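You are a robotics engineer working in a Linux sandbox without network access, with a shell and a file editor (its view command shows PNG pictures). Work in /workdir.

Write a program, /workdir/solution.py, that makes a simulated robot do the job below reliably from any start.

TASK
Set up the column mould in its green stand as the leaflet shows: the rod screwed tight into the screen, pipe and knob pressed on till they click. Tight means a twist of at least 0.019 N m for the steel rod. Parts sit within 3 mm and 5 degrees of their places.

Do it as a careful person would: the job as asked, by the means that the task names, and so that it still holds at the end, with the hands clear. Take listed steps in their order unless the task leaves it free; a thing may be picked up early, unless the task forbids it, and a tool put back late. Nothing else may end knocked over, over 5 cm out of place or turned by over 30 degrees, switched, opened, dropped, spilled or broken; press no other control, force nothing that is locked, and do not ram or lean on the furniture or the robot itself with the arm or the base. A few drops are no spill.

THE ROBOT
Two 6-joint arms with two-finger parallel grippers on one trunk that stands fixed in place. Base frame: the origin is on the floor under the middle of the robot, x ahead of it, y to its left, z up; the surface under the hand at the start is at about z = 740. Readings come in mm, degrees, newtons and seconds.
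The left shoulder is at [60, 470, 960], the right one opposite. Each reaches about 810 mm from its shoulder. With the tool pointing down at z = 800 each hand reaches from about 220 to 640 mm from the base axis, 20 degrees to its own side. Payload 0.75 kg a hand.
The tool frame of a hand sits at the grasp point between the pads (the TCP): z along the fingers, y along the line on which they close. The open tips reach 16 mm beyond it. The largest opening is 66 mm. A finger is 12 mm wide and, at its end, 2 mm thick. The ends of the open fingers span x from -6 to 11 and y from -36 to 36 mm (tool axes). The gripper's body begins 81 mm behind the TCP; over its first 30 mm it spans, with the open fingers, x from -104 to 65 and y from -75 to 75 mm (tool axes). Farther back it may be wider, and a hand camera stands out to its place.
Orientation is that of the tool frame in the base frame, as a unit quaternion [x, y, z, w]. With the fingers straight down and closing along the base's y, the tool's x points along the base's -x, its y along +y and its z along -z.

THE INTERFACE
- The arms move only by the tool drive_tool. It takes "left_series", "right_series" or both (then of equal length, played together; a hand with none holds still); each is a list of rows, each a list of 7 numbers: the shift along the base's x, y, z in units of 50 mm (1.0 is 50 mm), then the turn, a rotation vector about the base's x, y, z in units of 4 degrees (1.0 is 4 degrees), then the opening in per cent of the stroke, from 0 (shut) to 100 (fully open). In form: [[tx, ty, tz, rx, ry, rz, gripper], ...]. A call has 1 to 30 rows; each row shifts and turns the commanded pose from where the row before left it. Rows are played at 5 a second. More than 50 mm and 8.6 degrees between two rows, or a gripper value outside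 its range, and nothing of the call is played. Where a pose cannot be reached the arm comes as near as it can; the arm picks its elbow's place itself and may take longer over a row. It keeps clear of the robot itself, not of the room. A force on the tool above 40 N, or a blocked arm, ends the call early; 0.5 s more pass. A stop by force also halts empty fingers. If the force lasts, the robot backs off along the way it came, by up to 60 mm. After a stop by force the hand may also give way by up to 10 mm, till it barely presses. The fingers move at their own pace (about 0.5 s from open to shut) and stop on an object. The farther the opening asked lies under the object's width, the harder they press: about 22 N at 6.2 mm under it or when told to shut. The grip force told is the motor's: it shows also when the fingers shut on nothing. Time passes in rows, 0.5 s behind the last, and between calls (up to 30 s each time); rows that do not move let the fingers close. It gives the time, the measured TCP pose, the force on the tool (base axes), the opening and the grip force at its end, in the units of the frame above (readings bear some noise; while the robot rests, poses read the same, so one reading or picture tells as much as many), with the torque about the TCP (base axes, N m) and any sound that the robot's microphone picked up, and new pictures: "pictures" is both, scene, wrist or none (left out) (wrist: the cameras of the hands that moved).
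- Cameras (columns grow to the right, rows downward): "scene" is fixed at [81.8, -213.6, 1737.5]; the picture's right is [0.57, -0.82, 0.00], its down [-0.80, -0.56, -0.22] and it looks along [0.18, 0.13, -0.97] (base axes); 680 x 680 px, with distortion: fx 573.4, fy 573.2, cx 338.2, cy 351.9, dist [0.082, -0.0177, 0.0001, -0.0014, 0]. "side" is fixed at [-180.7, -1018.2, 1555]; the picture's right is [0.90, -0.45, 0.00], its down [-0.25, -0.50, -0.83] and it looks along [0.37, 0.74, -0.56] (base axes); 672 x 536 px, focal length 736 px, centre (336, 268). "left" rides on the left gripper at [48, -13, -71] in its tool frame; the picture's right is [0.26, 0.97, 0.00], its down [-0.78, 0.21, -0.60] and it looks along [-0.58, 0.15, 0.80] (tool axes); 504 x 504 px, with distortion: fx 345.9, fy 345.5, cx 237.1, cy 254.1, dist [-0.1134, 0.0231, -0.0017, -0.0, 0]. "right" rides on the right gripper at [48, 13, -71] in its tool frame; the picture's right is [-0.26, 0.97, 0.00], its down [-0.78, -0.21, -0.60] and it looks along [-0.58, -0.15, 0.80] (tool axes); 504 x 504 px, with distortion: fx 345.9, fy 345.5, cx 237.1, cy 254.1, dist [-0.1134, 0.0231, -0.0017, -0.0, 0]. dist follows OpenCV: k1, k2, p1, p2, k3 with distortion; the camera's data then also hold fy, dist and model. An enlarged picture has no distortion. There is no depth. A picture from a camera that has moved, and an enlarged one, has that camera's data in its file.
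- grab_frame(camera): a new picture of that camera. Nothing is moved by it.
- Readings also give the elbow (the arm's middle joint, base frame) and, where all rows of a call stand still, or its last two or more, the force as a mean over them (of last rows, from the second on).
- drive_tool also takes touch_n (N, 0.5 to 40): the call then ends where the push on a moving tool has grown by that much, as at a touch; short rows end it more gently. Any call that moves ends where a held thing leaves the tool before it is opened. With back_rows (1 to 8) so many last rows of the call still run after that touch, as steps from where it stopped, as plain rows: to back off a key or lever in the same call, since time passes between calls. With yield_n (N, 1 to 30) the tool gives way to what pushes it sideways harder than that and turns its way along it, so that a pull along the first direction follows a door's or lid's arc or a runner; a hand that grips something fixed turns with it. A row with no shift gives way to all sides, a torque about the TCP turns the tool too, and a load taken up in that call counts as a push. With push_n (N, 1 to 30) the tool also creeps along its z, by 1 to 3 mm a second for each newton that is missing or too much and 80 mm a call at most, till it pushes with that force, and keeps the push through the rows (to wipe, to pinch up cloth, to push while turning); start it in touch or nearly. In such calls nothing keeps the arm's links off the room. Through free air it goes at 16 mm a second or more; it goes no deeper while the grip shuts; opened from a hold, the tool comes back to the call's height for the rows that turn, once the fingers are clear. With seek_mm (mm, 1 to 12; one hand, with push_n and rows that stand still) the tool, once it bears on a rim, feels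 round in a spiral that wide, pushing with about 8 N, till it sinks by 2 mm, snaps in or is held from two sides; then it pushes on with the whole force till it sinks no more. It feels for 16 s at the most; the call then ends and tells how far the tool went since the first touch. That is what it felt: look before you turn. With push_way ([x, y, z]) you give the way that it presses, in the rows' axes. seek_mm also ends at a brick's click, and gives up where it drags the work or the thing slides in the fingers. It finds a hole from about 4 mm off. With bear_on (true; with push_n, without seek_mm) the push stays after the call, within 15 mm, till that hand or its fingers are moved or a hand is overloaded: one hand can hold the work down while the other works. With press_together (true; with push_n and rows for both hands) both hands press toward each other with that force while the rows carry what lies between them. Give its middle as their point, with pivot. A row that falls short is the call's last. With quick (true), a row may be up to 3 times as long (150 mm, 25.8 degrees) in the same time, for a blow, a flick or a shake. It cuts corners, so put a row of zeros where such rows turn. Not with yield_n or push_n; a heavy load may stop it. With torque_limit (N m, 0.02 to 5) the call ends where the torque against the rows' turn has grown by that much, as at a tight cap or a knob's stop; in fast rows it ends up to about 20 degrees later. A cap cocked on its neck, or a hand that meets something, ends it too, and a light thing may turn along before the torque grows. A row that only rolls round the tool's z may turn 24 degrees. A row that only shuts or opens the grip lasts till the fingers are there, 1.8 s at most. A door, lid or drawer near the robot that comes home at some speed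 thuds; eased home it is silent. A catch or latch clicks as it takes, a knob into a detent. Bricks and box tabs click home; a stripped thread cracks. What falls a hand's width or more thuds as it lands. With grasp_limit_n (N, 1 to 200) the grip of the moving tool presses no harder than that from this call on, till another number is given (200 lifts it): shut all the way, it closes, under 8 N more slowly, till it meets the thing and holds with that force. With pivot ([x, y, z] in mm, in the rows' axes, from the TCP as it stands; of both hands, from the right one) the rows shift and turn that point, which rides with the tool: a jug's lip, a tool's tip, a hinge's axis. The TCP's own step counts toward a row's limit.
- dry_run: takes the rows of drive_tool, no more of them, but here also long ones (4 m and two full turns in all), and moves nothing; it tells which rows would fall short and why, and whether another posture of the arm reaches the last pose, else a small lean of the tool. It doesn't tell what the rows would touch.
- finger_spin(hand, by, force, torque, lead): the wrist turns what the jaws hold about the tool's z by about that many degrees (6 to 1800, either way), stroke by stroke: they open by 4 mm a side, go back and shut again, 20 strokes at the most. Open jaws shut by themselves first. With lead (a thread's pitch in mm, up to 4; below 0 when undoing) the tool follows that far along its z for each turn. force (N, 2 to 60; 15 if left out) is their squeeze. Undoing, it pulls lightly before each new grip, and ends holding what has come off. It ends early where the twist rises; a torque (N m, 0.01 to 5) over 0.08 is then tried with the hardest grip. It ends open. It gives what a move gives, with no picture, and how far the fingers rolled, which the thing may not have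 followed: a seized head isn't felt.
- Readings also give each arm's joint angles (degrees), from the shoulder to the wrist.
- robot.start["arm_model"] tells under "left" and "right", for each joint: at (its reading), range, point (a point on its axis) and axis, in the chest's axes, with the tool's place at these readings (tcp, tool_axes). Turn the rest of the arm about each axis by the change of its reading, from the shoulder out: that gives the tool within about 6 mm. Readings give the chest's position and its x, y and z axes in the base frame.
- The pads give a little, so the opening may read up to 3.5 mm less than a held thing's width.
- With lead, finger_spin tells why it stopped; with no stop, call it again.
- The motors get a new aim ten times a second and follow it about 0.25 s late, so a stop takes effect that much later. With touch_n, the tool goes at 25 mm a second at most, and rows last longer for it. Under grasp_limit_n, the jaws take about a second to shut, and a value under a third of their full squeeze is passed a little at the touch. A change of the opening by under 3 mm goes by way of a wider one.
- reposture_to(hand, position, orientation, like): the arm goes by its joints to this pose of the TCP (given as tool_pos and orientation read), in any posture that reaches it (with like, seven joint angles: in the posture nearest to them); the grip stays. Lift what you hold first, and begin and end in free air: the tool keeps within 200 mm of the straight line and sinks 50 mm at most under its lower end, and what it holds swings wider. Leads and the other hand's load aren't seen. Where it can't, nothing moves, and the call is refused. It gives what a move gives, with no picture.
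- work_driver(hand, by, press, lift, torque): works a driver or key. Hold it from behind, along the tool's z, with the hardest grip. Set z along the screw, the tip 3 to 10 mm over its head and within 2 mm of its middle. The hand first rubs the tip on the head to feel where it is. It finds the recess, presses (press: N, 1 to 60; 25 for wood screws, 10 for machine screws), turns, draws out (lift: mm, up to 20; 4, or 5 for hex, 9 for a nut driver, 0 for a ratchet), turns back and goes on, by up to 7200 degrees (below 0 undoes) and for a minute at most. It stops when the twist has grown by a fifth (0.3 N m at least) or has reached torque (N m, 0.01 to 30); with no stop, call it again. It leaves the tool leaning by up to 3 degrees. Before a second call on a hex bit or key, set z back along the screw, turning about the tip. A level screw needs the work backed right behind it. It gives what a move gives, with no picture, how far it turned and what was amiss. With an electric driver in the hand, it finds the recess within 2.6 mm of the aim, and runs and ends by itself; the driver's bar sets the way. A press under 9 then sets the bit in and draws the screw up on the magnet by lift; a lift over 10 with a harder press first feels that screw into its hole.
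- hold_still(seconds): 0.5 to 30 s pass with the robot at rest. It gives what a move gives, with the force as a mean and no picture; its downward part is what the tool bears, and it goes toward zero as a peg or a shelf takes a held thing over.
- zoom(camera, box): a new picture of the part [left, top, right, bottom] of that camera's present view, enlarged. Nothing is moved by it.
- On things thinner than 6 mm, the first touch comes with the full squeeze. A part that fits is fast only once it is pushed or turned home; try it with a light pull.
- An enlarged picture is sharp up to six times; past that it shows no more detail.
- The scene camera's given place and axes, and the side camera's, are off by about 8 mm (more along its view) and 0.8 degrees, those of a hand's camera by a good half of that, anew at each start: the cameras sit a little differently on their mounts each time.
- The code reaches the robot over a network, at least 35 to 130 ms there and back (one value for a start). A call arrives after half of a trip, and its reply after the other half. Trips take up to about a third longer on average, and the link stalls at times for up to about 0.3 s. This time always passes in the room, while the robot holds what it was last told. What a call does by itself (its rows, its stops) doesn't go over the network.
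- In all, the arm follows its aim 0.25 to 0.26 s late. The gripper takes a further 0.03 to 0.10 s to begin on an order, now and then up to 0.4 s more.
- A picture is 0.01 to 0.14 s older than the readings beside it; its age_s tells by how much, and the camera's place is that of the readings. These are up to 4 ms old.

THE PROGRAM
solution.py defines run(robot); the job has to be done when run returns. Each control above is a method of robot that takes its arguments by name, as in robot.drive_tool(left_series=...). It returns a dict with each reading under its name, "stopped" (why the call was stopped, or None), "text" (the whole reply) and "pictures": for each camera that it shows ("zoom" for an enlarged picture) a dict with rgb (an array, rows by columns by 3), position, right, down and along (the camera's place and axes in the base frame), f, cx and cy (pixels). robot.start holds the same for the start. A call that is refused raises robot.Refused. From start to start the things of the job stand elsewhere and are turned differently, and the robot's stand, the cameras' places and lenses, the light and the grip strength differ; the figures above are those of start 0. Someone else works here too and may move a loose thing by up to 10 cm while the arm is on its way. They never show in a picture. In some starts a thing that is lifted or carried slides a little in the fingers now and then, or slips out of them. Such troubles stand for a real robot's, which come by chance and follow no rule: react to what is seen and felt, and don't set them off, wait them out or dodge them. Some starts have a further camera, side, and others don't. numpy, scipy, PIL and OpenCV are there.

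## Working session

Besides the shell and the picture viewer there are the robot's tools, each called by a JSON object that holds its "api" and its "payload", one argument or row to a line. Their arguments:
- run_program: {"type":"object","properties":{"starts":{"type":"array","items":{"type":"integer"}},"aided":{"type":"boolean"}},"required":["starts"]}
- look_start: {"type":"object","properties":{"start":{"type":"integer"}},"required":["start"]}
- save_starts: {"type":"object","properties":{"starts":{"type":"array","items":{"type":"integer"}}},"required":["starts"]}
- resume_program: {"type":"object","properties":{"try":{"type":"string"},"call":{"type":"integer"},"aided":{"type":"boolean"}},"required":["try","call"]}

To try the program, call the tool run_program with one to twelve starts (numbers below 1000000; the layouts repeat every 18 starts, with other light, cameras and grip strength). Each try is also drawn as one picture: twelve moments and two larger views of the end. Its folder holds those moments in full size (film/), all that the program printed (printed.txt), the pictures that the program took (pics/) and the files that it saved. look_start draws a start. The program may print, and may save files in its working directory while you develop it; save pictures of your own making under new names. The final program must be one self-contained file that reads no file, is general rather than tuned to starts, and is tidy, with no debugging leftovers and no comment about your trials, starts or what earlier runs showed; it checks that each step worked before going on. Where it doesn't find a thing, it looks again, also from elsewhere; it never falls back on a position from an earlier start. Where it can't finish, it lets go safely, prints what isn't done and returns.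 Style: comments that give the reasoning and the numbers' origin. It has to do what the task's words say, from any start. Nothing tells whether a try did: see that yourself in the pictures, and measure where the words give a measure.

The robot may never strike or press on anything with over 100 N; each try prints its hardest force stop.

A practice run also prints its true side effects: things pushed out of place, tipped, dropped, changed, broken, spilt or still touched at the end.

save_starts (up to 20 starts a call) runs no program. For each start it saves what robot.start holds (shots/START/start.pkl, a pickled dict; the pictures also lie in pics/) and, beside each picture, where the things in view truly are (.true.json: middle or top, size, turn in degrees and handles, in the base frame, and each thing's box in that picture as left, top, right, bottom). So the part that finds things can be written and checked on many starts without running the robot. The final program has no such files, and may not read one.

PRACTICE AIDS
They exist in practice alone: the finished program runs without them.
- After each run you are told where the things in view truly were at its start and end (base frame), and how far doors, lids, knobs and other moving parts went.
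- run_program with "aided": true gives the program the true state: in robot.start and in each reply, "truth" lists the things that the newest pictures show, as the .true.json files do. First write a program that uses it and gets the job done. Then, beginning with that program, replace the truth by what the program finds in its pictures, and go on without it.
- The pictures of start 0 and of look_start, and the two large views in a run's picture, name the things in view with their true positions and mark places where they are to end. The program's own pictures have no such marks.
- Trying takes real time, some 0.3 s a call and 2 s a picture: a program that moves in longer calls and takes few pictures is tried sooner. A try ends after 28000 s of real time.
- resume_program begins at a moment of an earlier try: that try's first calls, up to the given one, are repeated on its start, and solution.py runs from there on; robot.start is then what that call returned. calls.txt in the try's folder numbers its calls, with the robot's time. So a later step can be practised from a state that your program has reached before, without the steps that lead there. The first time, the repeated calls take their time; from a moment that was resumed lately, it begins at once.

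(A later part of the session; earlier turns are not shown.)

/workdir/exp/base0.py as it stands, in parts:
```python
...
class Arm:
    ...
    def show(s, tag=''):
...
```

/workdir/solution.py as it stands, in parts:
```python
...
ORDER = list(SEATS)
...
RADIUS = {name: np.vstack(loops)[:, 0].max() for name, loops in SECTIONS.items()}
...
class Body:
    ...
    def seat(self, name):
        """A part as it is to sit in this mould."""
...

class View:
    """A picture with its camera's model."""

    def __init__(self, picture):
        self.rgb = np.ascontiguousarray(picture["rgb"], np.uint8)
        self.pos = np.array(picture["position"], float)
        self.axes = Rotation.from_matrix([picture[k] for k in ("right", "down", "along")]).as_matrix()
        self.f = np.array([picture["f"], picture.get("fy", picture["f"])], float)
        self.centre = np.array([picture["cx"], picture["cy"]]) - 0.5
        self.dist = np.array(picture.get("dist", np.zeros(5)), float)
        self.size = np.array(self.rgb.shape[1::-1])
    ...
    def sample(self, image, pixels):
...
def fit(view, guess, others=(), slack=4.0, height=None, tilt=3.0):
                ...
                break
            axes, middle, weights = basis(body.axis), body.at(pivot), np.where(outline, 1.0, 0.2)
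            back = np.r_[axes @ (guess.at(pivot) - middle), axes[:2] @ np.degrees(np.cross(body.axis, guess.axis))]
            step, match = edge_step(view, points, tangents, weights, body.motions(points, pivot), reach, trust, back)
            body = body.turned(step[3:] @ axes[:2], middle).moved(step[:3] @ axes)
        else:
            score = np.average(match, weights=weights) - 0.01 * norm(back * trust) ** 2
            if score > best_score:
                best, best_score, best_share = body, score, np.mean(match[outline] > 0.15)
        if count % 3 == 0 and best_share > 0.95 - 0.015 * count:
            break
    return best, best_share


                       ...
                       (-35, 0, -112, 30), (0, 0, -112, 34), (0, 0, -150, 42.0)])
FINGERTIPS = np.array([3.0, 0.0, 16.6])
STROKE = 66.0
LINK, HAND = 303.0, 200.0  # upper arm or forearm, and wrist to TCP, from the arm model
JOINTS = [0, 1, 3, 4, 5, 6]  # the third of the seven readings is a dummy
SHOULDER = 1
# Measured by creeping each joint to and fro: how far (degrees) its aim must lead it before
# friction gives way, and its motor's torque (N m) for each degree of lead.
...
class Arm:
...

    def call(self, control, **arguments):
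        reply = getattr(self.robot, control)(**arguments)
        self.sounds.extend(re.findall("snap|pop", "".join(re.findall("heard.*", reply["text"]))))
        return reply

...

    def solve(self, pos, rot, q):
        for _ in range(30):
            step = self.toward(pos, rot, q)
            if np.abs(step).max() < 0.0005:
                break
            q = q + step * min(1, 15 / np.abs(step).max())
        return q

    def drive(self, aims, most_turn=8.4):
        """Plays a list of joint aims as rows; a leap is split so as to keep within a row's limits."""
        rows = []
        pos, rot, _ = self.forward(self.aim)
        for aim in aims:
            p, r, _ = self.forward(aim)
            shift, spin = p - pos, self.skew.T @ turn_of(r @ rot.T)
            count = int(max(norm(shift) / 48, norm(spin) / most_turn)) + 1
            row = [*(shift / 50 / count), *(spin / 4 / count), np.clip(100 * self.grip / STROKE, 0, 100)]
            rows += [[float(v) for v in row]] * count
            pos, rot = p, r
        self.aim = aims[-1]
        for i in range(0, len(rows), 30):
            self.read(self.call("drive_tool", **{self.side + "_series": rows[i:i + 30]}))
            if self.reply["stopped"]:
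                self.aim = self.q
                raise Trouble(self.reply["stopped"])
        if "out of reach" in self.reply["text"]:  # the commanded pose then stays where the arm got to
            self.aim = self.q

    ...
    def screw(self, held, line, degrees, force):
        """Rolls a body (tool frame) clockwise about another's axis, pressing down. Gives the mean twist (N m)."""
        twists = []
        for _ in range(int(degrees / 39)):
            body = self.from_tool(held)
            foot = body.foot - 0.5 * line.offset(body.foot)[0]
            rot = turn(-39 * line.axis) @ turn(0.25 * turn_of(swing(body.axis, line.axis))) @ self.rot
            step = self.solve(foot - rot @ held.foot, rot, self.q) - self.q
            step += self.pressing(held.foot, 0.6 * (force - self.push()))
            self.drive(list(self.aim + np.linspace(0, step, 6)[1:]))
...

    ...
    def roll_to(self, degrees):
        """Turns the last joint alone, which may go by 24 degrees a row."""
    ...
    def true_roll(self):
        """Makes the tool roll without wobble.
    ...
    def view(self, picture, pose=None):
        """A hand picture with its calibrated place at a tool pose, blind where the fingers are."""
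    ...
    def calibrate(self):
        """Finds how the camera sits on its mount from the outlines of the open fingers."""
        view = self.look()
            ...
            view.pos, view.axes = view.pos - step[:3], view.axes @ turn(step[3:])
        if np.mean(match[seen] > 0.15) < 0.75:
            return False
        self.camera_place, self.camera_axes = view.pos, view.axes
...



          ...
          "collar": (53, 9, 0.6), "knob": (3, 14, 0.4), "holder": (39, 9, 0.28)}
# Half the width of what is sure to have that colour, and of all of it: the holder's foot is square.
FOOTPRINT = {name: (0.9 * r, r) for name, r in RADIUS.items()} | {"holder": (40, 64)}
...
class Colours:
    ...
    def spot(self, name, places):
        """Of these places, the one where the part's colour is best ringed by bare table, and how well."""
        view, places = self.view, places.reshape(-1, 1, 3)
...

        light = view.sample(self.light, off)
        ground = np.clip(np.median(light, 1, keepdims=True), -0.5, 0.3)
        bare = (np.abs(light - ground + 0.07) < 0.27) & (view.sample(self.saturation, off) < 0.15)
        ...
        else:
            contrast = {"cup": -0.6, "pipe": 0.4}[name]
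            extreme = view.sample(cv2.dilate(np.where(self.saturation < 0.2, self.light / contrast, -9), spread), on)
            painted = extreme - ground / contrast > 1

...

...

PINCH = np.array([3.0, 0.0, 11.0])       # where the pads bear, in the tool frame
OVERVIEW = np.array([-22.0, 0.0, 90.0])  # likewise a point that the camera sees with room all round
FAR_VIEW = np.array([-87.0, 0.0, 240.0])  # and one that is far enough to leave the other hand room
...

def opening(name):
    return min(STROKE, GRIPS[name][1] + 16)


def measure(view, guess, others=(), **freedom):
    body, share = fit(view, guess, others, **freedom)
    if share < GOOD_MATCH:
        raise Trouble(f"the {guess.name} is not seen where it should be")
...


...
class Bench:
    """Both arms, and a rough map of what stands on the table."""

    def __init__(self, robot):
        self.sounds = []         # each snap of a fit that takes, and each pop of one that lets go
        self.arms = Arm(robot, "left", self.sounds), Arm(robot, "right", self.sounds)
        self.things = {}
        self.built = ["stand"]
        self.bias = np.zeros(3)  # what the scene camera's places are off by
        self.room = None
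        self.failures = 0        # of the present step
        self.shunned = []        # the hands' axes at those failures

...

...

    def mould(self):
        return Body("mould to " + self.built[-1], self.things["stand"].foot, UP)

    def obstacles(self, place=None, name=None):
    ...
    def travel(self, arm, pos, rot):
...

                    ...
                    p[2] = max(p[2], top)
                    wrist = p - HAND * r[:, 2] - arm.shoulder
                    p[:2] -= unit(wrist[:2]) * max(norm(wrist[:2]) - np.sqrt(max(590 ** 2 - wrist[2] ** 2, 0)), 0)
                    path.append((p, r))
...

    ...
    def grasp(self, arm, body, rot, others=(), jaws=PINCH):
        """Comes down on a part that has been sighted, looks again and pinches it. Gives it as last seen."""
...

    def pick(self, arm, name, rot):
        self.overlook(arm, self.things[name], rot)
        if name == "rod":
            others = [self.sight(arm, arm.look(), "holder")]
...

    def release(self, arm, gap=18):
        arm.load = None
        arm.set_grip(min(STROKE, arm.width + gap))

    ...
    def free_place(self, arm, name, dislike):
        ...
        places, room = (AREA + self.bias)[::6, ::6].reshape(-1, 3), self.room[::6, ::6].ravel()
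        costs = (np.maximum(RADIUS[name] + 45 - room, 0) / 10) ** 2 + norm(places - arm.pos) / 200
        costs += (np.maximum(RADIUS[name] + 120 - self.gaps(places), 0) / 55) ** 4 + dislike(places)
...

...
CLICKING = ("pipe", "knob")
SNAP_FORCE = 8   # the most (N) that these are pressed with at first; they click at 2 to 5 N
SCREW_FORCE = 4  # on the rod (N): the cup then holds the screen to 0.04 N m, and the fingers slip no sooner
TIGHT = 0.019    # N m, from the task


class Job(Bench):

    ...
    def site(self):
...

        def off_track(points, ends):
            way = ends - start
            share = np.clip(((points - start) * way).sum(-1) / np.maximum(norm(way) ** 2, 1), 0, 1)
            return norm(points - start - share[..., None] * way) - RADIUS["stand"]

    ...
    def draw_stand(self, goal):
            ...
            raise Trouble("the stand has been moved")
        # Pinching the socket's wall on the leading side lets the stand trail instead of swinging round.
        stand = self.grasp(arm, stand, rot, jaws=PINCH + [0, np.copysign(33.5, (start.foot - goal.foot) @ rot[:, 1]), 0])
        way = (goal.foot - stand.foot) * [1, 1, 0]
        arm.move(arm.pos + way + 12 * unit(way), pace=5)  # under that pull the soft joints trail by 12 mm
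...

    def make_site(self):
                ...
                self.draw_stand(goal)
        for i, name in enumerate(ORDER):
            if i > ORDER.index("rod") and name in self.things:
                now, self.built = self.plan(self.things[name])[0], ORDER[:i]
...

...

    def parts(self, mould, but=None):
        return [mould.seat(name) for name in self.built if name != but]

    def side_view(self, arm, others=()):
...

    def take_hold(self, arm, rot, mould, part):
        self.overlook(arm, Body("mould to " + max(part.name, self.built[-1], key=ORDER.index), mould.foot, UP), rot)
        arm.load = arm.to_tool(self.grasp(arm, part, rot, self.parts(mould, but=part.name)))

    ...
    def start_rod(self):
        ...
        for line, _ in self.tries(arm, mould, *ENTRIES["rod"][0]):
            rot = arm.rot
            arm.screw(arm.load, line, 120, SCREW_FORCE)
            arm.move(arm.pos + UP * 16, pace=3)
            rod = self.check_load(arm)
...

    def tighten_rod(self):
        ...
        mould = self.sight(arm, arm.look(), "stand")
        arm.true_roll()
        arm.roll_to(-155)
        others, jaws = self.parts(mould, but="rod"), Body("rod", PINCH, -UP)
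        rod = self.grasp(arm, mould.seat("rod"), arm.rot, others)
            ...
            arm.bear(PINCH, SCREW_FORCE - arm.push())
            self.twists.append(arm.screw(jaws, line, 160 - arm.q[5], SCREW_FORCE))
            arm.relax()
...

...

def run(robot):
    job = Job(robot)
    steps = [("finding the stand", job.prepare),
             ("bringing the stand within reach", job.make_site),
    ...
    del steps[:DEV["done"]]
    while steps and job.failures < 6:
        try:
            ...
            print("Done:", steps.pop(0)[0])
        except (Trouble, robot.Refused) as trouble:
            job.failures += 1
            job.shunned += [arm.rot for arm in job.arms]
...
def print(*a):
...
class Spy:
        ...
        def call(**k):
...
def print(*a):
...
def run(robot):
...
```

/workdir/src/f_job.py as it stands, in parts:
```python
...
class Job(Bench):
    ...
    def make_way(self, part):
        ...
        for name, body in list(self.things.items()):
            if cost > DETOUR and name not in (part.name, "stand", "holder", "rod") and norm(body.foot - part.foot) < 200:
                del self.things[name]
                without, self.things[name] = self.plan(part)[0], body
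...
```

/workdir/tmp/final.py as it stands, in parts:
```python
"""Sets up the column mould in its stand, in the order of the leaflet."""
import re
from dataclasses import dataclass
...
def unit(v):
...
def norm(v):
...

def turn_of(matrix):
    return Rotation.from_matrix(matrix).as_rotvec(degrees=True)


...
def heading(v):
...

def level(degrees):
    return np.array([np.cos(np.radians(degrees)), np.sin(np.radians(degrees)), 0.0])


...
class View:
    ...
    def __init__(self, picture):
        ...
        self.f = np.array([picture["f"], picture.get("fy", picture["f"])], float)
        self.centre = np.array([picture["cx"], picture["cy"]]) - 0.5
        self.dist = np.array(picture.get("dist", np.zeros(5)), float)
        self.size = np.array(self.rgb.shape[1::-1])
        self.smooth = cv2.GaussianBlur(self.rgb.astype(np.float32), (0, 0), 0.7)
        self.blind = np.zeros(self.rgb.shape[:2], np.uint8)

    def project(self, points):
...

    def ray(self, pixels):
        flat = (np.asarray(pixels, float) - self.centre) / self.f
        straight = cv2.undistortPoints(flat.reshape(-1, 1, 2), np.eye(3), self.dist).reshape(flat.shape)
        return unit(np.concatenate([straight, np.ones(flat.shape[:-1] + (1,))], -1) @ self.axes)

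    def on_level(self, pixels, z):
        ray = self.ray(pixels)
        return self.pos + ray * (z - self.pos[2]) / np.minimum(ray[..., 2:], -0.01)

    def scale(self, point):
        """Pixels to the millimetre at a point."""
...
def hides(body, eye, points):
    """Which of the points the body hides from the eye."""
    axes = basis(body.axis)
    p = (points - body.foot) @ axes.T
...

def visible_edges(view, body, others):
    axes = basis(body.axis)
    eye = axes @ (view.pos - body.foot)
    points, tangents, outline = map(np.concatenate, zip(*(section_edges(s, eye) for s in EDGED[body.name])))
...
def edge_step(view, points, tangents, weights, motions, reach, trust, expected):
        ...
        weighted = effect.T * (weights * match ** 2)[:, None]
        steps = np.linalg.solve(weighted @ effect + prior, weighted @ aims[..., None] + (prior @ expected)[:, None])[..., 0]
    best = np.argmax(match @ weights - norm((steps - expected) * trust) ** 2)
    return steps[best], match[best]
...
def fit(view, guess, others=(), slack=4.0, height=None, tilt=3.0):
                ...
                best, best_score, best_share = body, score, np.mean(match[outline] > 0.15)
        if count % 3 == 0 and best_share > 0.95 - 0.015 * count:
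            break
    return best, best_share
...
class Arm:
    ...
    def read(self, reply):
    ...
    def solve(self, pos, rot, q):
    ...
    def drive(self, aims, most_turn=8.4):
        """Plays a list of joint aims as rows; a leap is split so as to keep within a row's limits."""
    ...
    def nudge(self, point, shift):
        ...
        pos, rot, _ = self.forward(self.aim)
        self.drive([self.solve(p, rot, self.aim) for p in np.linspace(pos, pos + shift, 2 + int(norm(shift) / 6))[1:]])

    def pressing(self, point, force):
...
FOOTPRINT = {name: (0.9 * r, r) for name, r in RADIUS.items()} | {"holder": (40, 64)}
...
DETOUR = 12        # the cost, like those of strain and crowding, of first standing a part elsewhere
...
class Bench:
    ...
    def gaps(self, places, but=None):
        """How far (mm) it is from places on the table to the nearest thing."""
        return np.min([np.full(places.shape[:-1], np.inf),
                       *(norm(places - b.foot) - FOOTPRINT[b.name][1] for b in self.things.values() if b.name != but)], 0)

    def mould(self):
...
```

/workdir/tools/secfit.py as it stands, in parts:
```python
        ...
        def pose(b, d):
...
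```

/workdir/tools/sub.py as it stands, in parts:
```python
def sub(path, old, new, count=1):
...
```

```bash
cd /workdir && mkdir -p old/v9 && cp src/*.py old/v9/ && cat tools/sub.py && cat > /tmp/e.py <<'EOF'
exec(open('tools/sub.py').read())
sub('a', '''"""Sets up the column mould in its stand, in the order of the leaflet."""
''', '''"""Sets up the column mould in its stand: cup, screen, rod, pipe, guide, collar and knob, as in the leaflet.

The fixed camera gives a map that is good to a centimetre or two. The fits leave 0.3 mm of play, and
the hands are read some millimetres and degrees off. So a held part and the place where it goes are
measured together in one picture of a hand camera, by laying the edges of their models on it; the
hand then only has to make a short step. Lengths are in mm and angles in degrees throughout.
"""
''')
sub('a', '''def turn_of(matrix):
''', '''def turn_of(matrix):
    """Rotation vector of a rotation matrix."""
''')
sub('a', '''def level(degrees):
''', '''def level(degrees):
    """The level direction with that heading."""
''')
sub('b', '''    def ray(self, pixels):
        flat = (np.asarray(pixels, float) - self.centre) / self.f
        straight = cv2.undistortPoints(flat.reshape(-1, 1, 2), np.eye(3), self.dist).reshape(flat.shape)
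        return unit(np.concatenate([straight, np.ones(flat.shape[:-1] + (1,))], -1) @ self.axes)

    def on_level(self, pixels, z):
        ray = self.ray(pixels)
        return self.pos + ray * (z - self.pos[2]) / np.minimum(ray[..., 2:], -0.01)

''', '')
sub('b', '''        self.centre = np.array([picture["cx"], picture["cy"]]) - 0.5
''', '''        self.centre = np.array([picture["cx"], picture["cy"]]) - 0.5  # counted from the first pixel's middle
''')
sub('b', '''        self.blind = np.zeros(self.rgb.shape[:2], np.uint8)
''', '''        self.blind = np.zeros(self.rgb.shape[:2], np.uint8)  # 1 where a finger is in the way
''')
sub('b', '''def visible_edges(view, body, others):
''', '''def visible_edges(view, body, others):
    """Like section_edges, in the base frame, for what neither the part itself nor the others hide."""
''')
sub('b', '''    """Which of the points the body hides from the eye."""
''', '''    """Which points the body's rings and cones hide from the eye; a hit within 0.6 mm is the point's own face."""
''')
sub('b', '''        steps = np.linalg.solve(weighted @ effect + prior, weighted @ aims[..., None] + (prior @ expected)[:, None])[..., 0]
''', '''        pull = weighted @ aims[..., None] + (prior @ expected)[:, None]
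        steps = np.linalg.solve(weighted @ effect + prior, pull)[..., 0]
''')
sub('b', '''        if count % 3 == 0 and best_share > 0.95 - 0.015 * count:
''', '''        if count % 3 == 0 and best_share > 0.95 - 0.015 * count:  # good enough to spare the other tilts
''')
sub('c', '''        self.drive([self.solve(p, rot, self.aim) for p in np.linspace(pos, pos + shift, 2 + int(norm(shift) / 6))[1:]])
''', '''        path = np.linspace(pos, pos + shift, 2 + int(norm(shift) / 6))[1:]
        self.drive([self.solve(p, rot, self.aim) for p in path])
''')
sub('e', '''        return np.min([np.full(places.shape[:-1], np.inf),
                       *(norm(places - b.foot) - FOOTPRINT[b.name][1] for b in self.things.values() if b.name != but)], 0)
''', '''        gaps = [norm(places - body.foot) - FOOTPRINT[name][1] for name, body in self.things.items() if name != but]
        return np.min([np.full(places.shape[:-1], np.inf), *gaps], 0)
''')
sub('f', '''            if cost > DETOUR and name not in (part.name, "stand", "holder", "rod") and norm(body.foot - part.foot) < 200:
''', '''            loose = name not in (part.name, "stand", "holder", "rod")
            if cost > DETOUR and loose and norm(body.foot - part.foot) < 200:
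''')
EOF
python3 /tmp/e.py; sed -n 116p src/f_job.py; awk 'length > 118 {print FILENAME": "FNR": "length}' src/*.py
```

```text
def sub(path, old, new, count=1):
    path={'a':'src/a_head.py','b':'src/b_vision.py','c':'src/c_arm.py','d':'src/d_find.py','e':'src/e_work.py','f':'src/f_job.py','dev':'tools/dev.py'}.get(path,path)
    s=open(path).read()
    assert old in s, (path, old)
    open(path,'w').write(s.replace(old,new,count))
def between(path, a, b, new):
    path={'a':'src/a_head.py','b':'src/b_vision.py','c':'src/c_arm.py','d':'src/d_find.py','e':'src/e_work.py','f':'src/f_job.py','dev':'tools/dev.py'}.get(path,path)
    s=open(path).read(); i=s.index(a); j=s.index(b,i+1) if b else len(s)
    open(path,'w').write(s[:i]+new+s[j:])
            loose = name not in (part.name, "stand", "holder", "rod")
src/f_job.py: 85: 121
```

```bash
cd /workdir && cat > /tmp/e.py <<'EOF'
exec(open('tools/sub.py').read())
# ---- arm
sub('c', '''FINGERTIPS = np.array([3.0, 0.0, 16.6])
STROKE = 66.0
LINK, HAND = 303.0, 200.0  # upper arm or forearm, and wrist to TCP, from the arm model
JOINTS = [0, 1, 3, 4, 5, 6]  # the third of the seven readings is a dummy
SHOULDER = 1
''', '''FINGERTIPS = np.array([3.0, 0.0, 16.6])  # the point between them, in the tool frame
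STROKE = 66.0                            # the largest opening
LINK, HAND = 303.0, 200.0                # upper arm or forearm, and wrist to TCP, from the arm model
JOINTS = [0, 1, 3, 4, 5, 6]              # the third of the seven readings is a dummy
SHOULDER = 1                             # the joint that lifts the upper arm
''')
sub('c', '''    def call(self, control, **arguments):
''', '''    def call(self, control, **arguments):
        """Calls one of the robot's controls, and notes the clicks that it heard meanwhile."""
''')
sub('c', '''    def solve(self, pos, rot, q):
''', '''    def solve(self, pos, rot, q):
        """The joint angles near q that give a pose."""
''')
sub('c', '''a leap is split so as to keep within a row's limits."""''', '''a leap is split to keep within a row's 50 mm and 8.6 degrees."""''')
sub('c', '''        twists = []
        for _ in range(int(degrees / 39)):
''', '''        twists = []
        for _ in range(int(degrees / 39)):  # five rows at a time, then drift, tilt and push are partly put right
''')
sub('c', '''        if np.mean(match[seen] > 0.15) < 0.75:
''', '''        if np.mean(match[seen] > ON_EDGE) < 0.75:
''')
sub('b', '''np.mean(match[outline] > 0.15)''', '''np.mean(match[outline] > ON_EDGE)''')
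sub('b', '''
class View:
''', '''
ON_EDGE = 0.15  # the match of a point that is 2 px from a clear edge, or right on a faint one


class View:
''')
sub('c', '''"""Finds how the camera sits on its mount from the outlines of the open fingers."""''', '''"""Finds how the camera sits on its mount from the outlines of the open fingers. True if it did."""''')
# ---- find
sub('d', '''        light = view.sample(self.light, off)
''', '''        # Bare table is grey and, shadows allowed for, as light as the rest of the ring.
        light = view.sample(self.light, off)
''')
sub('d', '''            contrast = {"cup": -0.6, "pipe": 0.4}[name]
''', '''            contrast = CONTRASTS[name]
''')
sub('d', '''# Half the width of what''', '''# The black cup and the white pipe go by their least brightness against the table, as a logarithm.
CONTRASTS = {"cup": -0.6, "pipe": 0.4}
# Half the width of what''')
sub('d', '''"""Of these places, the one where the part's colour is best ringed by bare table, and how well."""''', '''"""Of these places, the few where the part's colour is best ringed by bare table, and how well (0 to 1)."""''')
# ---- work
sub('e', '''PINCH = np.array([3.0, 0.0, 11.0])       # where the pads bear, in the tool frame
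OVERVIEW = np.array([-22.0, 0.0, 90.0])  # likewise''', '''PINCH = np.array([3.0, 0.0, 11.0])        # where the pads bear, in the tool frame
OVERVIEW = np.array([-22.0, 0.0, 90.0])   # likewise''')
sub('e', '''def opening(name):
''', '''def opening(name):
    """The opening that leaves 8 mm on each side of a part, as far as the stroke allows."""
''')
sub('e', '''def measure(view, guess, others=(), **freedom):
''', '''def measure(view, guess, others=(), **freedom):
    """A part as a picture shows it; it has to show."""
''')
sub('e', '''    """Both arms, and a rough map of what stands on the table."""
''', '''    """Both arms, and a rough map of what stands on the table.

    Ways, grips and places are chosen by costs. Each term is scaled to be 1 where a thing begins to
    be awkward, and its power tells how soon that turns into a limit.
    """
''')
sub('e', '''        self.things = {}
        self.built = ["stand"]
        self.bias = np.zeros(3)  # what the scene camera's places are off by
        self.room = None
''', '''        self.things = {}         # the map: what stands loose on the table, by name
        self.built = ["stand"]   # the mould so far
        self.bias = np.zeros(3)  # what the scene camera's places are off by
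        self.room = None         # how far each point of the area is from the table's edge or a strange thing
''')
sub('e', '''    def mould(self):
''', '''    def mould(self):
        """The mould so far, where the map has it."""
''')
sub('e', '''                    wrist = p - HAND * r[:, 2] - arm.shoulder
''', '''                    wrist = p - HAND * r[:, 2] - arm.shoulder  # it is kept short of the stretched arm's 606 mm
''')
sub('e', '''    def pick(self, arm, name, rot):
''', '''    def pick(self, arm, name, rot):
        """Takes a loose part and lifts it clear of the table, or the rod of its 32 mm deep hole."""
''')
sub('e', '''    def release(self, arm, gap=18):
''', '''    def release(self, arm, gap=18):
        """Opens the fingers by that much."""
''')
sub('e', '''        costs = (np.maximum(RADIUS[name] + 45 - room, 0) / 10) ** 2''', '''        # Wanted: room for the fingers, room for the hand between it and other things, and an easy reach.
        costs = (np.maximum(RADIUS[name] + 45 - room, 0) / 10) ** 2''')
# ---- job
sub('f', '''        stand = self.grasp(arm, stand, rot, jaws=PINCH + [0, np.copysign(33.5, (start.foot - goal.foot) @ rot[:, 1]), 0])
''', '''        behind = np.copysign(33.5, (start.foot - goal.foot) @ rot[:, 1])
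        stand = self.grasp(arm, stand, rot, jaws=PINCH + [0, behind, 0])
''')
sub('f', "Pinching the socket's wall on the leading side lets the stand trail instead of swinging round.", "Pinching the socket's wall (radius 33.5) on the leading side lets the stand trail, not swing round.")
sub('f', '''        def off_track(points, ends):
''', '''        def off_track(points, ends):
            """How far points are from what the stand sweeps on its way to these ends."""
''')
sub('f', '''        for i, name in enumerate(ORDER):
            if i > ORDER''', '''        for i, name in enumerate(ORDER):  # a part may get out of the hands' reach once the mould is tall
            if i > ORDER''')
sub('f', '''    def parts(self, mould, but=None):
''', '''    def parts(self, mould, but=None):
        """The parts that are built, each in its seat."""
''')
sub('f', '''    def take_hold(self, arm, rot, mould, part):
''', '''    def take_hold(self, arm, rot, mould, part):
        """Pinches a part that is in the mould."""
''')
sub('f', '''            rot = arm.rot
            arm.screw(arm.load, line, 120, SCREW_FORCE)
''', '''            # A third of a turn catches the thread. If it has, the screen rises out of the cup with the rod.
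            rot = arm.rot
            arm.screw(arm.load, line, 120, SCREW_FORCE)
''')
sub('f', '''        arm.true_roll()
        arm.roll_to(-155)
''', '''        arm.true_roll()
        arm.roll_to(ROLL[0])
''')
sub('f', '''160 - arm.q[5]''', '''ROLL[1] - arm.q[5]''')
sub('f', '''            arm.roll_to(-155)
''', '''            arm.roll_to(ROLL[0])
''')
sub('f', '''SNAP_FORCE = 8   # the most (N) that these are pressed with at first; they click at 2 to 5 N
SCREW_FORCE = 4  # on the rod (N): the cup then holds the screen to 0.04 N m, and the fingers slip no sooner
TIGHT = 0.019    # N m, from the task
''', '''SNAP_FORCE = 8      # the most (N) that these are pressed with at first; they click at 2 to 5 N
SCREW_FORCE = 4     # on the rod (N): the cup then holds the screen to 0.04 N m, and the fingers slip no sooner
TIGHT = 0.019       # N m, from the task
ROLL = (-155, 160)  # the last joint's angles at the two ends of a stroke, just within its range
TRIES = 6           # for each step
''')
sub('f', 'job.failures < 6', 'job.failures < TRIES')
sub('f', '''def run(robot):
''', '''def run(robot):
    """Does the steps in the leaflet's order. Each checks its own work, and is tried again if that fails."""
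''')
EOF
python3 /tmp/e.py; awk 'length > 118 {print FILENAME": "FNR": "length}' src/*.py; python3 - <<'EOF'
import pickle
s=pickle.load(open('/workdir/shots/0/start.pkl','rb'))
print(s['arm_model']['right']['range'])
EOF
cat src/[a-z]_*.py > solution.py && python3 -m py_compile solution.py && wc solution.py; grep -n -B1 -A1 "^# -----" solution.py | head -60
```

```text
[[-175.0, 175.0], [-104.0, 70.0], [0.0, 0.0], [2.0, 178.0], [-175.0, 175.0], [-105.0, 126.0], [-175.0, 175.0]]
 1609 11052 84581 solution.py
54-
55:# ---------------------------------------------------------------- geometry
56-
--
145-
146:# ---------------------------------------------------------------- pictures
147-
--
387-
388:# ---------------------------------------------------------------- the arms
389-
--
745-
746:# ---------------------------------------------------------------- finding things by colour
747-
--
840-
841:# ---------------------------------------------------------------- handling
842-
--
1182-
1183:# ---------------------------------------------------------------- the job
1184-
```

```bash
cd /workdir && cat > /tmp/e.py <<'EOF'
exec(open('tools/sub.py').read())
sub('f', '''        except (Trouble, robot.Refused) as trouble:
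            job.failures += 1''', '''        except Exception as trouble:  # also a refused call or a degenerate fit: the hands must still get clear
            job.failures += 1''')
sub('f', '''    except (Trouble, robot.Refused) as trouble:
        print("Trouble getting''', '''    except Exception as trouble:
        print("Trouble getting''')
EOF
python3 /tmp/e.py; cat src/[a-z]_*.py > solution.py && python3 -m py_compile solution.py && cp solution.py old/final1.py
```

```text
(no output)
```

{"api": "run_program", "payload": {
  "starts": [73,74,75,76,77,78,79,80,81,82,83,84]
}}

```text
start 73: the program ran to its end; ended at 921 s after 697 calls; force stops 0; side effects: none; picture: runs/050_start73/film.png
truly, at the start (base frame, mm): iron stand middle [478.0, -4.0, 752.0], turned 169.0 degrees; end cup middle [258.0, 116.0, 753.0], turned -80.0 degrees; flower screen middle [454.0, 143.0, 751.0], turned 154.0 degrees; rod guide middle [282.0, -155.0, 750.0], turned 99.0 degrees; pouring collar middle [324.0, -20.0, 760.0], turned 128.0 degrees; steel rod middle [402.0, -166.0, 843.0], turned -64.0 degrees; mould pipe middle [519.0, 241.0, 795.0], turned -150.0 degrees; pull knob middle [303.0, -290.0, 751.0], turned -174.0 degrees; rod holder middle [402.0, -166.0, 764.0], turned -64.0 degrees
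truly, at the end (base frame, mm): iron stand middle [301.0, -24.0, 752.0], turned 168.0 degrees; end cup middle [302.0, -25.0, 767.0], turned -22.0 degrees; flower screen middle [302.0, -25.0, 769.0], turned 103.0 degrees; rod guide middle [302.0, -25.0, 869.0], turned 120.0 degrees; pouring collar middle [301.0, -25.0, 891.0], turned 136.0 degrees; steel rod middle [302.0, -25.0, 863.0], turned 80.0 degrees; mould pipe middle [302.0, -25.0, 813.0], turned -166.0 degrees; pull knob middle [302.0, -25.0, 949.0], turned -87.0 degrees; rod holder middle [402.0, -166.0, 764.0], turned -64.0 degrees
Done: finding the stand
Done: bringing the stand within reach
Done: the cup in the stand
Done: the screen in the cup
Done: the rod in the screen
Done: the rod screwed tight
Done: the pipe in the cup
Done: the pipe clicked home
Done: the guide on the pipe
Done: the pipe still fast under the guide
Done: the collar in the guide
Done: the pipe still fast under the collar
Done: the knob on the rod
Done: pipe and knob clicked home

start 74: the program ran to its end; ended at 983 s after 770 calls; force stops 0; side effects: none; picture: runs/050_start74/film.png
truly, at the start (base frame, mm): iron stand middle [520.0, -86.0, 752.0], turned 2.0 degrees; end cup middle [648.0, 33.0, 753.0], turned 3.0 degrees; flower screen middle [565.0, -431.0, 751.0], turned 160.0 degrees; rod guide middle [388.0, -149.0, 750.0], turned -177.0 degrees; pouring collar middle [462.0, 194.0, 760.0], turned -71.0 degrees; steel rod middle [499.0, -249.0, 843.0], turned -92.0 degrees; mould pipe middle [558.0, 43.0, 795.0], turned -173.0 degrees; pull knob middle [366.0, -328.0, 751.0], turned 117.0 degrees; rod holder middle [499.0, -249.0, 764.0], turned -92.0 degrees
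truly, at the end (base frame, mm): iron stand middle [398.0, -89.0, 752.0], turned 1.0 degrees; end cup middle [398.0, -88.0, 767.0], turned 18.0 degrees; flower screen middle [398.0, -88.0, 769.0], turned 32.0 degrees; rod guide middle [398.0, -88.0, 869.0], turned -116.0 degrees; pouring collar middle [398.0, -87.0, 891.0], turned -34.0 degrees; steel rod middle [398.0, -88.0, 863.0], turned -99.0 degrees; mould pipe middle [398.0, -88.0, 813.0], turned -126.0 degrees; pull knob middle [398.0, -88.0, 949.0], turned -161.0 degrees; rod holder middle [498.0, -249.0, 764.0], turned -92.0 degrees
Done: finding the stand
Done: bringing the stand within reach
Done: the cup in the stand
Done: the screen in the cup
Done: the rod in the screen
Done: the rod screwed tight
Done: the pipe in the cup
Done: the pipe clicked home
Trouble with the guide on the pipe: the guide is not seen where it should be
Done: the guide on the pipe
Done: the pipe still fast under the guide
Done: the collar in the guide
Done: the pipe still fast under the collar
Done: the knob on the rod
Done: pipe and knob clicked home

start 75: the program ran to its end; ended at 922 s after 705 calls; force stops 0; side effects: none; picture: runs/050_start75/film.png
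truly, at the start (base frame, mm): iron stand middle [419.0, 3.0, 752.0], turned -86.0 degrees; end cup middle [277.0, 58.0, 753.0], turned -159.0 degrees; flower screen middle [443.0, -141.0, 751.0], turned -19.0 degrees; rod guide middle [392.0, -310.0, 750.0], turned 89.0 degrees; pouring collar middle [303.0, 180.0, 760.0], turned -100.0 degrees; steel rod middle [539.0, -170.0, 843.0], turned -100.0 degrees; mould pipe middle [436.0, 149.0, 795.0], turned -25.0 degrees; pull knob middle [258.0, -81.0, 751.0], turned 78.0 degrees; rod holder middle [539.0, -170.0, 764.0], turned -100.0 degrees
truly, at the end (base frame, mm): iron stand middle [343.0, -57.0, 752.0], turned -80.0 degrees; end cup middle [343.0, -57.0, 767.0], turned 174.0 degrees; flower screen middle [342.0, -57.0, 769.0], turned 179.0 degrees; rod guide middle [343.0, -56.0, 869.0], turned 165.0 degrees; pouring collar middle [343.0, -57.0, 891.0], turned -50.0 degrees; steel rod middle [342.0, -57.0, 863.0], turned -125.0 degrees; mould pipe middle [343.0, -57.0, 813.0], turned 0.0 degrees; pull knob middle [342.0, -57.0, 949.0], turned 58.0 degrees
Done: finding the stand
Done: bringing the stand within reach
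Trouble with the cup in the stand: the stand is not seen near its place
Done: the cup in the stand
Done: the screen in the cup
Done: the rod in the screen
Done: the rod screwed tight
Done: the pipe in the cup
Done: the pipe clicked home
Trouble with the guide on the pipe: the stand is not seen near its place
Done: the guide on the pipe
Done: the pipe still fast under the guide
Done: the collar in the guide
Done: the pipe still fast under the collar
Done: the knob on the rod
Done: pipe and knob clicked home

start 76: the program ran to its end; ended at 892 s after 507 calls; force stops 0; side effects: col pipe is still touched; picture: runs/050_start76/film.png
truly, at the start (base frame, mm): iron stand middle [535.0, 41.0, 752.0], turned 89.0 degrees; end cup middle [368.0, 162.0, 753.0], turned 18.0 degrees; flower screen middle [299.0, -231.0, 751.0], turned -180.0 degrees; rod guide middle [450.0, -97.0, 750.0], turned 51.0 degrees; pouring collar middle [576.0, 176.0, 760.0], turned -44.0 degrees; steel rod middle [561.0, -142.0, 843.0], turned -98.0 degrees; mould pipe middle [478.0, 202.0, 795.0], turned 149.0 degrees; pull knob middle [336.0, 41.0, 751.0], turned -154.0 degrees; rod holder middle [561.0, -142.0, 764.0], turned -98.0 degrees; column mould leaflet middle [783.0, -53.0, 873.0], turned -85.0 degrees
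truly, at the end (base frame, mm): iron stand middle [372.0, -80.0, 752.0], turned 80.0 degrees; end cup middle [372.0, -79.0, 767.0], turned -70.0 degrees; flower screen middle [387.0, -103.0, 789.0], turned -8.0 degrees; rod guide middle [455.0, -271.0, 750.0], turned 16.0 degrees; pouring collar middle [576.0, 176.0, 760.0], turned -44.0 degrees; steel rod middle [436.0, -180.0, 765.0], turned 37.0 degrees; mould pipe middle [464.0, 73.0, 829.0], turned -143.0 degrees; pull knob middle [336.0, 41.0, 751.0], turned -154.0 degrees; rod holder middle [559.0, -143.0, 764.0], turned -98.0 degrees; column mould leaflet middle [783.0, -53.0, 873.0], turned -85.0 degrees
Done: finding the stand
Done: bringing the stand within reach
Done: the cup in the stand
Done: the screen in the cup
Done: the rod in the screen
Done: the rod screwed tight
Trouble with the pipe in the cup: the pipe is not seen in the fingers
Trouble with the pipe in the cup: the pipe is not seen in the fingers
Trouble with the pipe in the cup: the pipe is not seen in the fingers
Trouble with the pipe in the cup: the pipe is not seen in the fingers
Trouble with the pipe in the cup: the pipe is not seen in the fingers
Trouble with the pipe in the cup: the pipe is not seen in the fingers
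Trouble getting clear: the pipe is not seen in the fingers
Not done: the pipe in the cup; the pipe clicked home; the guide on the pipe; the pipe still fast under the guide; the collar in the guide; the pipe still fast under the collar; the knob on the rod; pipe and knob clicked home

start 77: the program ran to its end; ended at 942 s after 711 calls; force stops 0; side effects: none; picture: runs/050_start77/film.png
truly, at the start (base frame, mm): iron stand middle [457.0, 19.0, 752.0], turned 169.0 degrees; end cup middle [316.0, -73.0, 753.0], turned -75.0 degrees; flower screen middle [417.0, -312.0, 751.0], turned -47.0 degrees; rod guide middle [318.0, -181.0, 750.0], turned 105.0 degrees; pouring collar middle [405.0, 264.0, 760.0], turned 122.0 degrees; steel rod middle [438.0, -178.0, 843.0], turned -124.0 degrees; mould pipe middle [321.0, 83.0, 795.0], turned -156.0 degrees; pull knob middle [614.0, -70.0, 751.0], turned -53.0 degrees; rod holder middle [438.0, -178.0, 764.0], turned -124.0 degrees
truly, at the end (base frame, mm): iron stand middle [347.0, -53.0, 752.0], turned 174.0 degrees; end cup middle [348.0, -52.0, 767.0], turned -85.0 degrees; flower screen middle [348.0, -53.0, 769.0], turned -131.0 degrees; rod guide middle [348.0, -52.0, 869.0], turned 133.0 degrees; pouring collar middle [348.0, -52.0, 891.0], turned 155.0 degrees; steel rod middle [348.0, -53.0, 863.0], turned -60.0 degrees; mould pipe middle [348.0, -52.0, 813.0], turned -150.0 degrees; pull knob middle [348.0, -53.0, 949.0], turned -23.0 degrees; rod holder middle [437.0, -180.0, 764.0], turned -124.0 degrees
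Done: finding the stand
Done: bringing the stand within reach
Done: the cup in the stand
Trouble with the screen in the cup: the screen is not seen where it should be
Done: the screen in the cup
Done: the rod in the screen
Done: the rod screwed tight
Done: the pipe in the cup
Done: the pipe clicked home
Done: the guide on the pipe
Done: the pipe still fast under the guide
Done: the collar in the guide
Done: the pipe still fast under the collar
Done: the knob on the rod
Done: pipe and knob clicked home

start 78: the program ran to its end; ended at 933 s after 704 calls; force stops 0; side effects: none; picture: runs/050_start78/film.png
truly, at the start (base frame, mm): iron stand middle [594.0, -55.0, 752.0], turned -89.0 degrees; end cup middle [405.0, -169.0, 753.0], turned -85.0 degrees; flower screen middle [361.0, -268.0, 751.0], turned 102.0 degrees; rod guide middle [411.0, -350.0, 750.0], turned 75.0 degrees; pouring collar middle [458.0, 69.0, 760.0], turned 126.0 degrees; steel rod middle [562.0, -225.0, 843.0], turned -116.0 degrees; mould pipe middle [527.0, 183.0, 795.0], turned -100.0 degrees; pull knob middle [596.0, -375.0, 751.0], turned -19.0 degrees; rod holder middle [562.0, -225.0, 764.0], turned -116.0 degrees
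truly, at the end (base frame, mm): iron stand middle [388.0, -82.0, 752.0], turned -87.0 degrees; end cup middle [389.0, -82.0, 767.0], turned -86.0 degrees; flower screen middle [389.0, -82.0, 769.0], turned -140.0 degrees; rod guide middle [388.0, -82.0, 869.0], turned 106.0 degrees; pouring collar middle [388.0, -82.0, 891.0], turned 161.0 degrees; steel rod middle [389.0, -82.0, 863.0], turned 120.0 degrees; mould pipe middle [389.0, -82.0, 813.0], turned -73.0 degrees; pull knob middle [389.0, -82.0, 949.0], turned 16.0 degrees
Done: finding the stand
Done: bringing the stand within reach
Done: the cup in the stand
Done: the screen in the cup
Trouble with the rod in the screen: the holder is not seen near its place
Done: the rod in the screen
Done: the rod screwed tight
Done: the pipe in the cup
Done: the pipe clicked home
Done: the guide on the pipe
Done: the pipe still fast under the guide
Done: the collar in the guide
Done: the pipe still fast under the collar
Done: the knob on the rod
Done: pipe and knob clicked home

start 79: the program ran to its end; ended at 904 s after 691 calls; force stops 0; side effects: none; picture: runs/050_start79/film.png
truly, at the start (base frame, mm): iron stand middle [427.0, 49.0, 752.0], turned -88.0 degrees; end cup middle [262.0, -114.0, 753.0], turned -35.0 degrees; flower screen middle [265.0, -227.0, 751.0], turned -101.0 degrees; rod guide middle [405.0, -303.0, 750.0], turned 107.0 degrees; pouring collar middle [585.0, 140.0, 760.0], turned -109.0 degrees; steel rod middle [421.0, -100.0, 843.0], turned -72.0 degrees; mould pipe middle [570.0, 242.0, 795.0], turned 97.0 degrees; pull knob middle [529.0, -185.0, 751.0], turned 37.0 degrees; rod holder middle [421.0, -100.0, 764.0], turned -72.0 degrees
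truly, at the end (base frame, mm): iron stand middle [275.0, -5.0, 752.0], turned -97.0 degrees; end cup middle [276.0, -4.0, 767.0], turned -31.0 degrees; flower screen middle [276.0, -5.0, 769.0], turned -100.0 degrees; rod guide middle [276.0, -4.0, 869.0], turned 115.0 degrees; pouring collar middle [275.0, -4.0, 891.0], turned -142.0 degrees; steel rod middle [276.0, -5.0, 863.0], turned 67.0 degrees; mould pipe middle [276.0, -4.0, 813.0], turned 57.0 degrees; pull knob middle [276.0, -5.0, 949.0], turned 69.0 degrees
Done: finding the stand
Trouble with bringing the stand within reach: the stand is not seen where it should be
Done: bringing the stand within reach
Done: the cup in the stand
Done: the screen in the cup
Done: the rod in the screen
Done: the rod screwed tight
Done: the pipe in the cup
Done: the pipe clicked home
Done: the guide on the pipe
Done: the pipe still fast under the guide
Done: the collar in the guide
Done: the pipe still fast under the collar
Done: the knob on the rod
Done: pipe and knob clicked home

start 80: the program ran to its end; ended at 877 s after 710 calls; force stops 0; side effects: none; picture: runs/050_start80/film.png
truly, at the start (base frame, mm): iron stand middle [288.0, -54.0, 752.0], turned 114.0 degrees; end cup middle [440.0, 46.0, 753.0], turned -88.0 degrees; flower screen middle [365.0, 135.0, 751.0], turned -171.0 degrees; rod guide middle [388.0, -366.0, 750.0], turned 148.0 degrees; pouring collar middle [343.0, 249.0, 760.0], turned -16.0 degrees; steel rod middle [404.0, -213.0, 843.0], turned -100.0 degrees; mould pipe middle [435.0, -104.0, 795.0], turned 56.0 degrees; pull knob middle [309.0, -215.0, 751.0], turned 167.0 degrees; rod holder middle [404.0, -213.0, 764.0], turned -100.0 degrees; column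 mould leaflet middle [614.0, -38.0, 873.0], turned -88.0 degrees
truly, at the end (base frame, mm): iron stand middle [287.0, -53.0, 752.0], turned 114.0 degrees; end cup middle [287.0, -53.0, 767.0], turned -120.0 degrees; flower screen middle [286.0, -53.0, 769.0], turned -109.0 degrees; rod guide middle [287.0, -53.0, 869.0], turned -168.0 degrees; pouring collar middle [286.0, -53.0, 891.0], turned 17.0 degrees; steel rod middle [286.0, -53.0, 863.0], turned -178.0 degrees; mould pipe middle [287.0, -53.0, 813.0], turned 66.0 degrees; pull knob middle [286.0, -53.0, 949.0], turned -132.0 degrees; rod holder middle [403.0, -214.0, 764.0], turned -100.0 degrees
Done: finding the stand
Done: bringing the stand within reach
Done: the cup in the stand
Done: the screen in the cup
Done: the rod in the screen
Done: the rod screwed tight
Trouble with the pipe in the cup: the pipe slid down to the fingertips
Done: the pipe in the cup
Done: the pipe clicked home
Done: the guide on the pipe
Done: the pipe still fast under the guide
Done: the collar in the guide
Done: the pipe still fast under the collar
Done: the knob on the rod
Done: pipe and knob clicked home

start 81: the program ran to its end; ended at 882 s after 672 calls; force stops 0; side effects: none; picture: runs/050_start81/film.png
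truly, at the start (base frame, mm): iron stand middle [532.0, -97.0, 752.0], turned -127.0 degrees; end cup middle [379.0, -32.0, 753.0], turned 88.0 degrees; flower screen middle [363.0, -268.0, 751.0], turned -140.0 degrees; rod guide middle [541.0, -398.0, 750.0], turned -133.0 degrees; pouring collar middle [418.0, 162.0, 760.0], turned 52.0 degrees; steel rod middle [596.0, -273.0, 843.0], turned -115.0 degrees; mould pipe middle [318.0, -164.0, 795.0], turned -48.0 degrees; pull knob middle [461.0, -311.0, 751.0], turned -77.0 degrees; rod holder middle [596.0, -273.0, 764.0], turned -115.0 degrees
truly, at the end (base frame, mm): iron stand middle [358.0, -51.0, 752.0], turned -125.0 degrees; end cup middle [358.0, -50.0, 767.0], turned -28.0 degrees; flower screen middle [359.0, -51.0, 769.0], turned 33.0 degrees; rod guide middle [358.0, -50.0, 869.0], turned -103.0 degrees; pouring collar middle [357.0, -50.0, 891.0], turned 79.0 degrees; steel rod middle [359.0, -51.0, 863.0], turned -98.0 degrees; mould pipe middle [358.0, -50.0, 813.0], turned 10.0 degrees; pull knob middle [359.0, -51.0, 949.0], turned -45.0 degrees; rod holder middle [594.0, -274.0, 764.0], turned -115.0 degrees
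Done: finding the stand
Done: bringing the stand within reach
Trouble with the cup in the stand: the cup is not seen where it should be
Done: the cup in the stand
Done: the screen in the cup
Done: the rod in the screen
Done: the rod screwed tight
Done: the pipe in the cup
Done: the pipe clicked home
Done: the guide on the pipe
Done: the pipe still fast under the guide
Done: the collar in the guide
Done: the pipe still fast under the collar
Done: the knob on the rod
Done: pipe and knob clicked home

start 82: the program ran to its end; ended at 870 s after 672 calls; force stops 1, the hardest at 40 N; side effects: none; picture: runs/050_start82/film.png
truly, at the start (base frame, mm): iron stand middle [314.0, 166.0, 752.0], turned 99.0 degrees; end cup middle [264.0, -96.0, 753.0], turned -9.0 degrees; flower screen middle [454.0, -111.0, 751.0], turned 144.0 degrees; rod guide middle [585.0, -296.0, 750.0], turned -90.0 degrees; pouring collar middle [555.0, 75.0, 760.0], turned 4.0 degrees; steel rod middle [447.0, -304.0, 843.0], turned -81.0 degrees; mould pipe middle [302.0, -187.0, 795.0], turned -146.0 degrees; pull knob middle [337.0, -293.0, 751.0], turned -36.0 degrees; rod holder middle [447.0, -304.0, 764.0], turned -81.0 degrees; column mould leaflet middle [730.0, 21.0, 873.0], turned -86.0 degrees
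truly, at the end (base frame, mm): iron stand middle [309.0, -45.0, 752.0], turned 101.0 degrees; end cup middle [309.0, -45.0, 767.0], turned 128.0 degrees; flower screen middle [310.0, -45.0, 769.0], turned -177.0 degrees; rod guide middle [309.0, -45.0, 869.0], turned -49.0 degrees; pouring collar middle [309.0, -44.0, 891.0], turned -22.0 degrees; steel rod middle [309.0, -45.0, 863.0], turned 136.0 degrees; mould pipe middle [309.0, -45.0, 813.0], turned -176.0 degrees; pull knob middle [309.0, -45.0, 949.0], turned 20.0 degrees; rod holder middle [446.0, -304.0, 764.0], turned -81.0 degrees
Done: finding the stand
Trouble with bringing the stand within reach: stopped in row 16 (left hand): the force on the tool passed its limit at 40 N (the readings are from after the stop); the commanded pose is now the measured one
Done: bringing the stand within reach
Done: the cup in the stand
Done: the screen in the cup
Done: the rod in the screen
Done: the rod screwed tight
Done: the pipe in the cup
Done: the pipe clicked home
Done: the guide on the pipe
Done: the pipe still fast under the guide
Done: the collar in the guide
Done: the pipe still fast under the collar
Done: the knob on the rod
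Done: pipe and knob clicked home

start 83: the program ran to its end; ended at 868 s after 710 calls; force stops 1, the hardest at 40 N; side effects: none; picture: runs/050_start83/film.png
truly, at the start (base frame, mm): iron stand middle [327.0, 44.0, 752.0], turned 102.0 degrees; end cup middle [314.0, -121.0, 753.0], turned -103.0 degrees; flower screen middle [256.0, -340.0, 751.0], turned -76.0 degrees; rod guide middle [423.0, -90.0, 750.0], turned -93.0 degrees; pouring collar middle [342.0, 225.0, 760.0], turned 122.0 degrees; steel rod middle [452.0, -242.0, 843.0], turned -119.0 degrees; mould pipe middle [482.0, 135.0, 795.0], turned -173.0 degrees; pull knob middle [258.0, -211.0, 751.0], turned -130.0 degrees; rod holder middle [452.0, -242.0, 764.0], turned -119.0 degrees; column mould leaflet middle [704.0, -91.0, 873.0], turned -72.0 degrees
truly, at the end (base frame, mm): iron stand middle [297.0, -62.0, 752.0], turned 99.0 degrees; end cup middle [297.0, -62.0, 767.0], turned -108.0 degrees; flower screen middle [297.0, -62.0, 769.0], turned -18.0 degrees; rod guide middle [297.0, -62.0, 869.0], turned -39.0 degrees; pouring collar middle [297.0, -62.0, 891.0], turned 161.0 degrees; steel rod middle [297.0, -62.0, 863.0], turned 102.0 degrees; mould pipe middle [297.0, -62.0, 813.0], turned 165.0 degrees; pull knob middle [297.0, -62.0, 949.0], turned 171.0 degrees; rod holder middle [450.0, -243.0, 764.0], turned -119.0 degrees
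Done: finding the stand
Trouble with bringing the stand within reach: stopped in row 4 (left hand): the force on the tool passed its limit at 40 N (the readings are from after the stop); the commanded pose is now the measured one
Done: bringing the stand within reach
Done: the cup in the stand
Done: the screen in the cup
Done: the rod in the screen
Done: the rod screwed tight
Done: the pipe in the cup
Done: the pipe clicked home
Done: the guide on the pipe
Done: the pipe still fast under the guide
Done: the collar in the guide
Done: the pipe still fast under the collar
Done: the knob on the rod
Done: pipe and knob clicked home

start 84: the program ran to its end; ended at 849 s after 644 calls; force stops 0; side effects: none; picture: runs/050_start84/film.png
truly, at the start (base frame, mm): iron stand middle [500.0, -54.0, 752.0], turned -90.0 degrees; end cup middle [491.0, 249.0, 753.0], turned 0.0 degrees; flower screen middle [439.0, 109.0, 751.0], turned -139.0 degrees; rod guide middle [398.0, -315.0, 750.0], turned 126.0 degrees; pouring collar middle [546.0, 82.0, 760.0], turned -47.0 degrees; steel rod middle [489.0, -197.0, 843.0], turned -91.0 degrees; mould pipe middle [284.0, 84.0, 795.0], turned 70.0 degrees; pull knob middle [336.0, -155.0, 751.0], turned -111.0 degrees; rod holder middle [489.0, -197.0, 764.0], turned -91.0 degrees
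truly, at the end (base frame, mm): iron stand middle [305.0, -58.0, 752.0], turned -87.0 degrees; end cup middle [305.0, -58.0, 767.0], turned -49.0 degrees; flower screen middle [306.0, -58.0, 769.0], turned -30.0 degrees; rod guide middle [306.0, -57.0, 869.0], turned 163.0 degrees; pouring collar middle [306.0, -57.0, 891.0], turned -90.0 degrees; steel rod middle [306.0, -58.0, 863.0], turned -155.0 degrees; mould pipe middle [305.0, -58.0, 813.0], turned 86.0 degrees; pull knob middle [306.0, -58.0, 949.0], turned -161.0 degrees; rod holder middle [488.0, -197.0, 764.0], turned -91.0 degrees
Done: finding the stand
Done: bringing the stand within reach
Done: the cup in the stand
Done: the screen in the cup
Done: the rod in the screen
Done: the rod screwed tight
Done: the pipe in the cup
Done: the pipe clicked home
Done: the guide on the pipe
Done: the pipe still fast under the guide
Done: the collar in the guide
Done: the pipe still fast under the collar
Done: the knob on the rod
Done: pipe and knob clicked home
```

```bash
cd /workdir && ls runs/050_start76 runs/050_start76/film; ls runs/050_start76/pics | grep png | tail -32 | tr '\n' ' '; grep -E "zoom|grab" runs/050_start76/calls.txt | tail -32 | tr '\n' ';'
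```

```text
runs/050_start76:
calls.txt
film
film.png
pics
printed.txt
solution.py

runs/050_start76/film:
00_0s.png
01_29s.png
02_84s.png
03_120s.png
04_162s.png
05_230s.png
06_336s.png
07_458s.png
08_564s.png
09_664s.png
10_790s.png
11_892s.png
301_right.png 302_zoom.png 314_zoom.png 346_zoom.png 363_zoom.png 380_zoom.png 395_zoom.png 412_zoom.png 428_zoom.png 449_scene.png 453_left.png 454_zoom.png 456_zoom.png 467_zoom.png 473_zoom.png 477_right.png 478_zoom.png 479_zoom.png 488_zoom.png 489_right.png 490_zoom.png 491_zoom.png 494_zoom.png 499_zoom.png 510_scene.png 516_zoom.png 523_zoom.png 529_scene.png 535_zoom.png 542_scene.png 548_zoom.png 554_zoom.png 267 379.8 s grab_frame;268 380.2 s zoom;279 397.3 s zoom;309 433.5 s zoom;325 457.7 s zoom;341 482.2 s zoom;356 505.8 s zoom;372 530.0 s zoom;387 553.5 s zoom;407 586.1 s grab_frame;411 596.3 s grab_frame;412 596.7 s zoom;414 599.1 s zoom;425 610.3 s zoom;430 618.8 s zoom;434 624.8 s grab_frame;435 625.2 s zoom;436 625.5 s zoom;445 634.5 s zoom;446 635.0 s grab_frame;447 635.5 s zoom;448 635.8 s zoom;451 641.3 s zoom;455 666.4 s zoom;465 698.9 s grab_frame;471 709.4 s zoom;477 761.5 s zoom;483 789.7 s grab_frame;489 800.1 s zoom;496 826.8 s grab_frame;502 837.1 s zoom;507 892.3 s zoom;
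```

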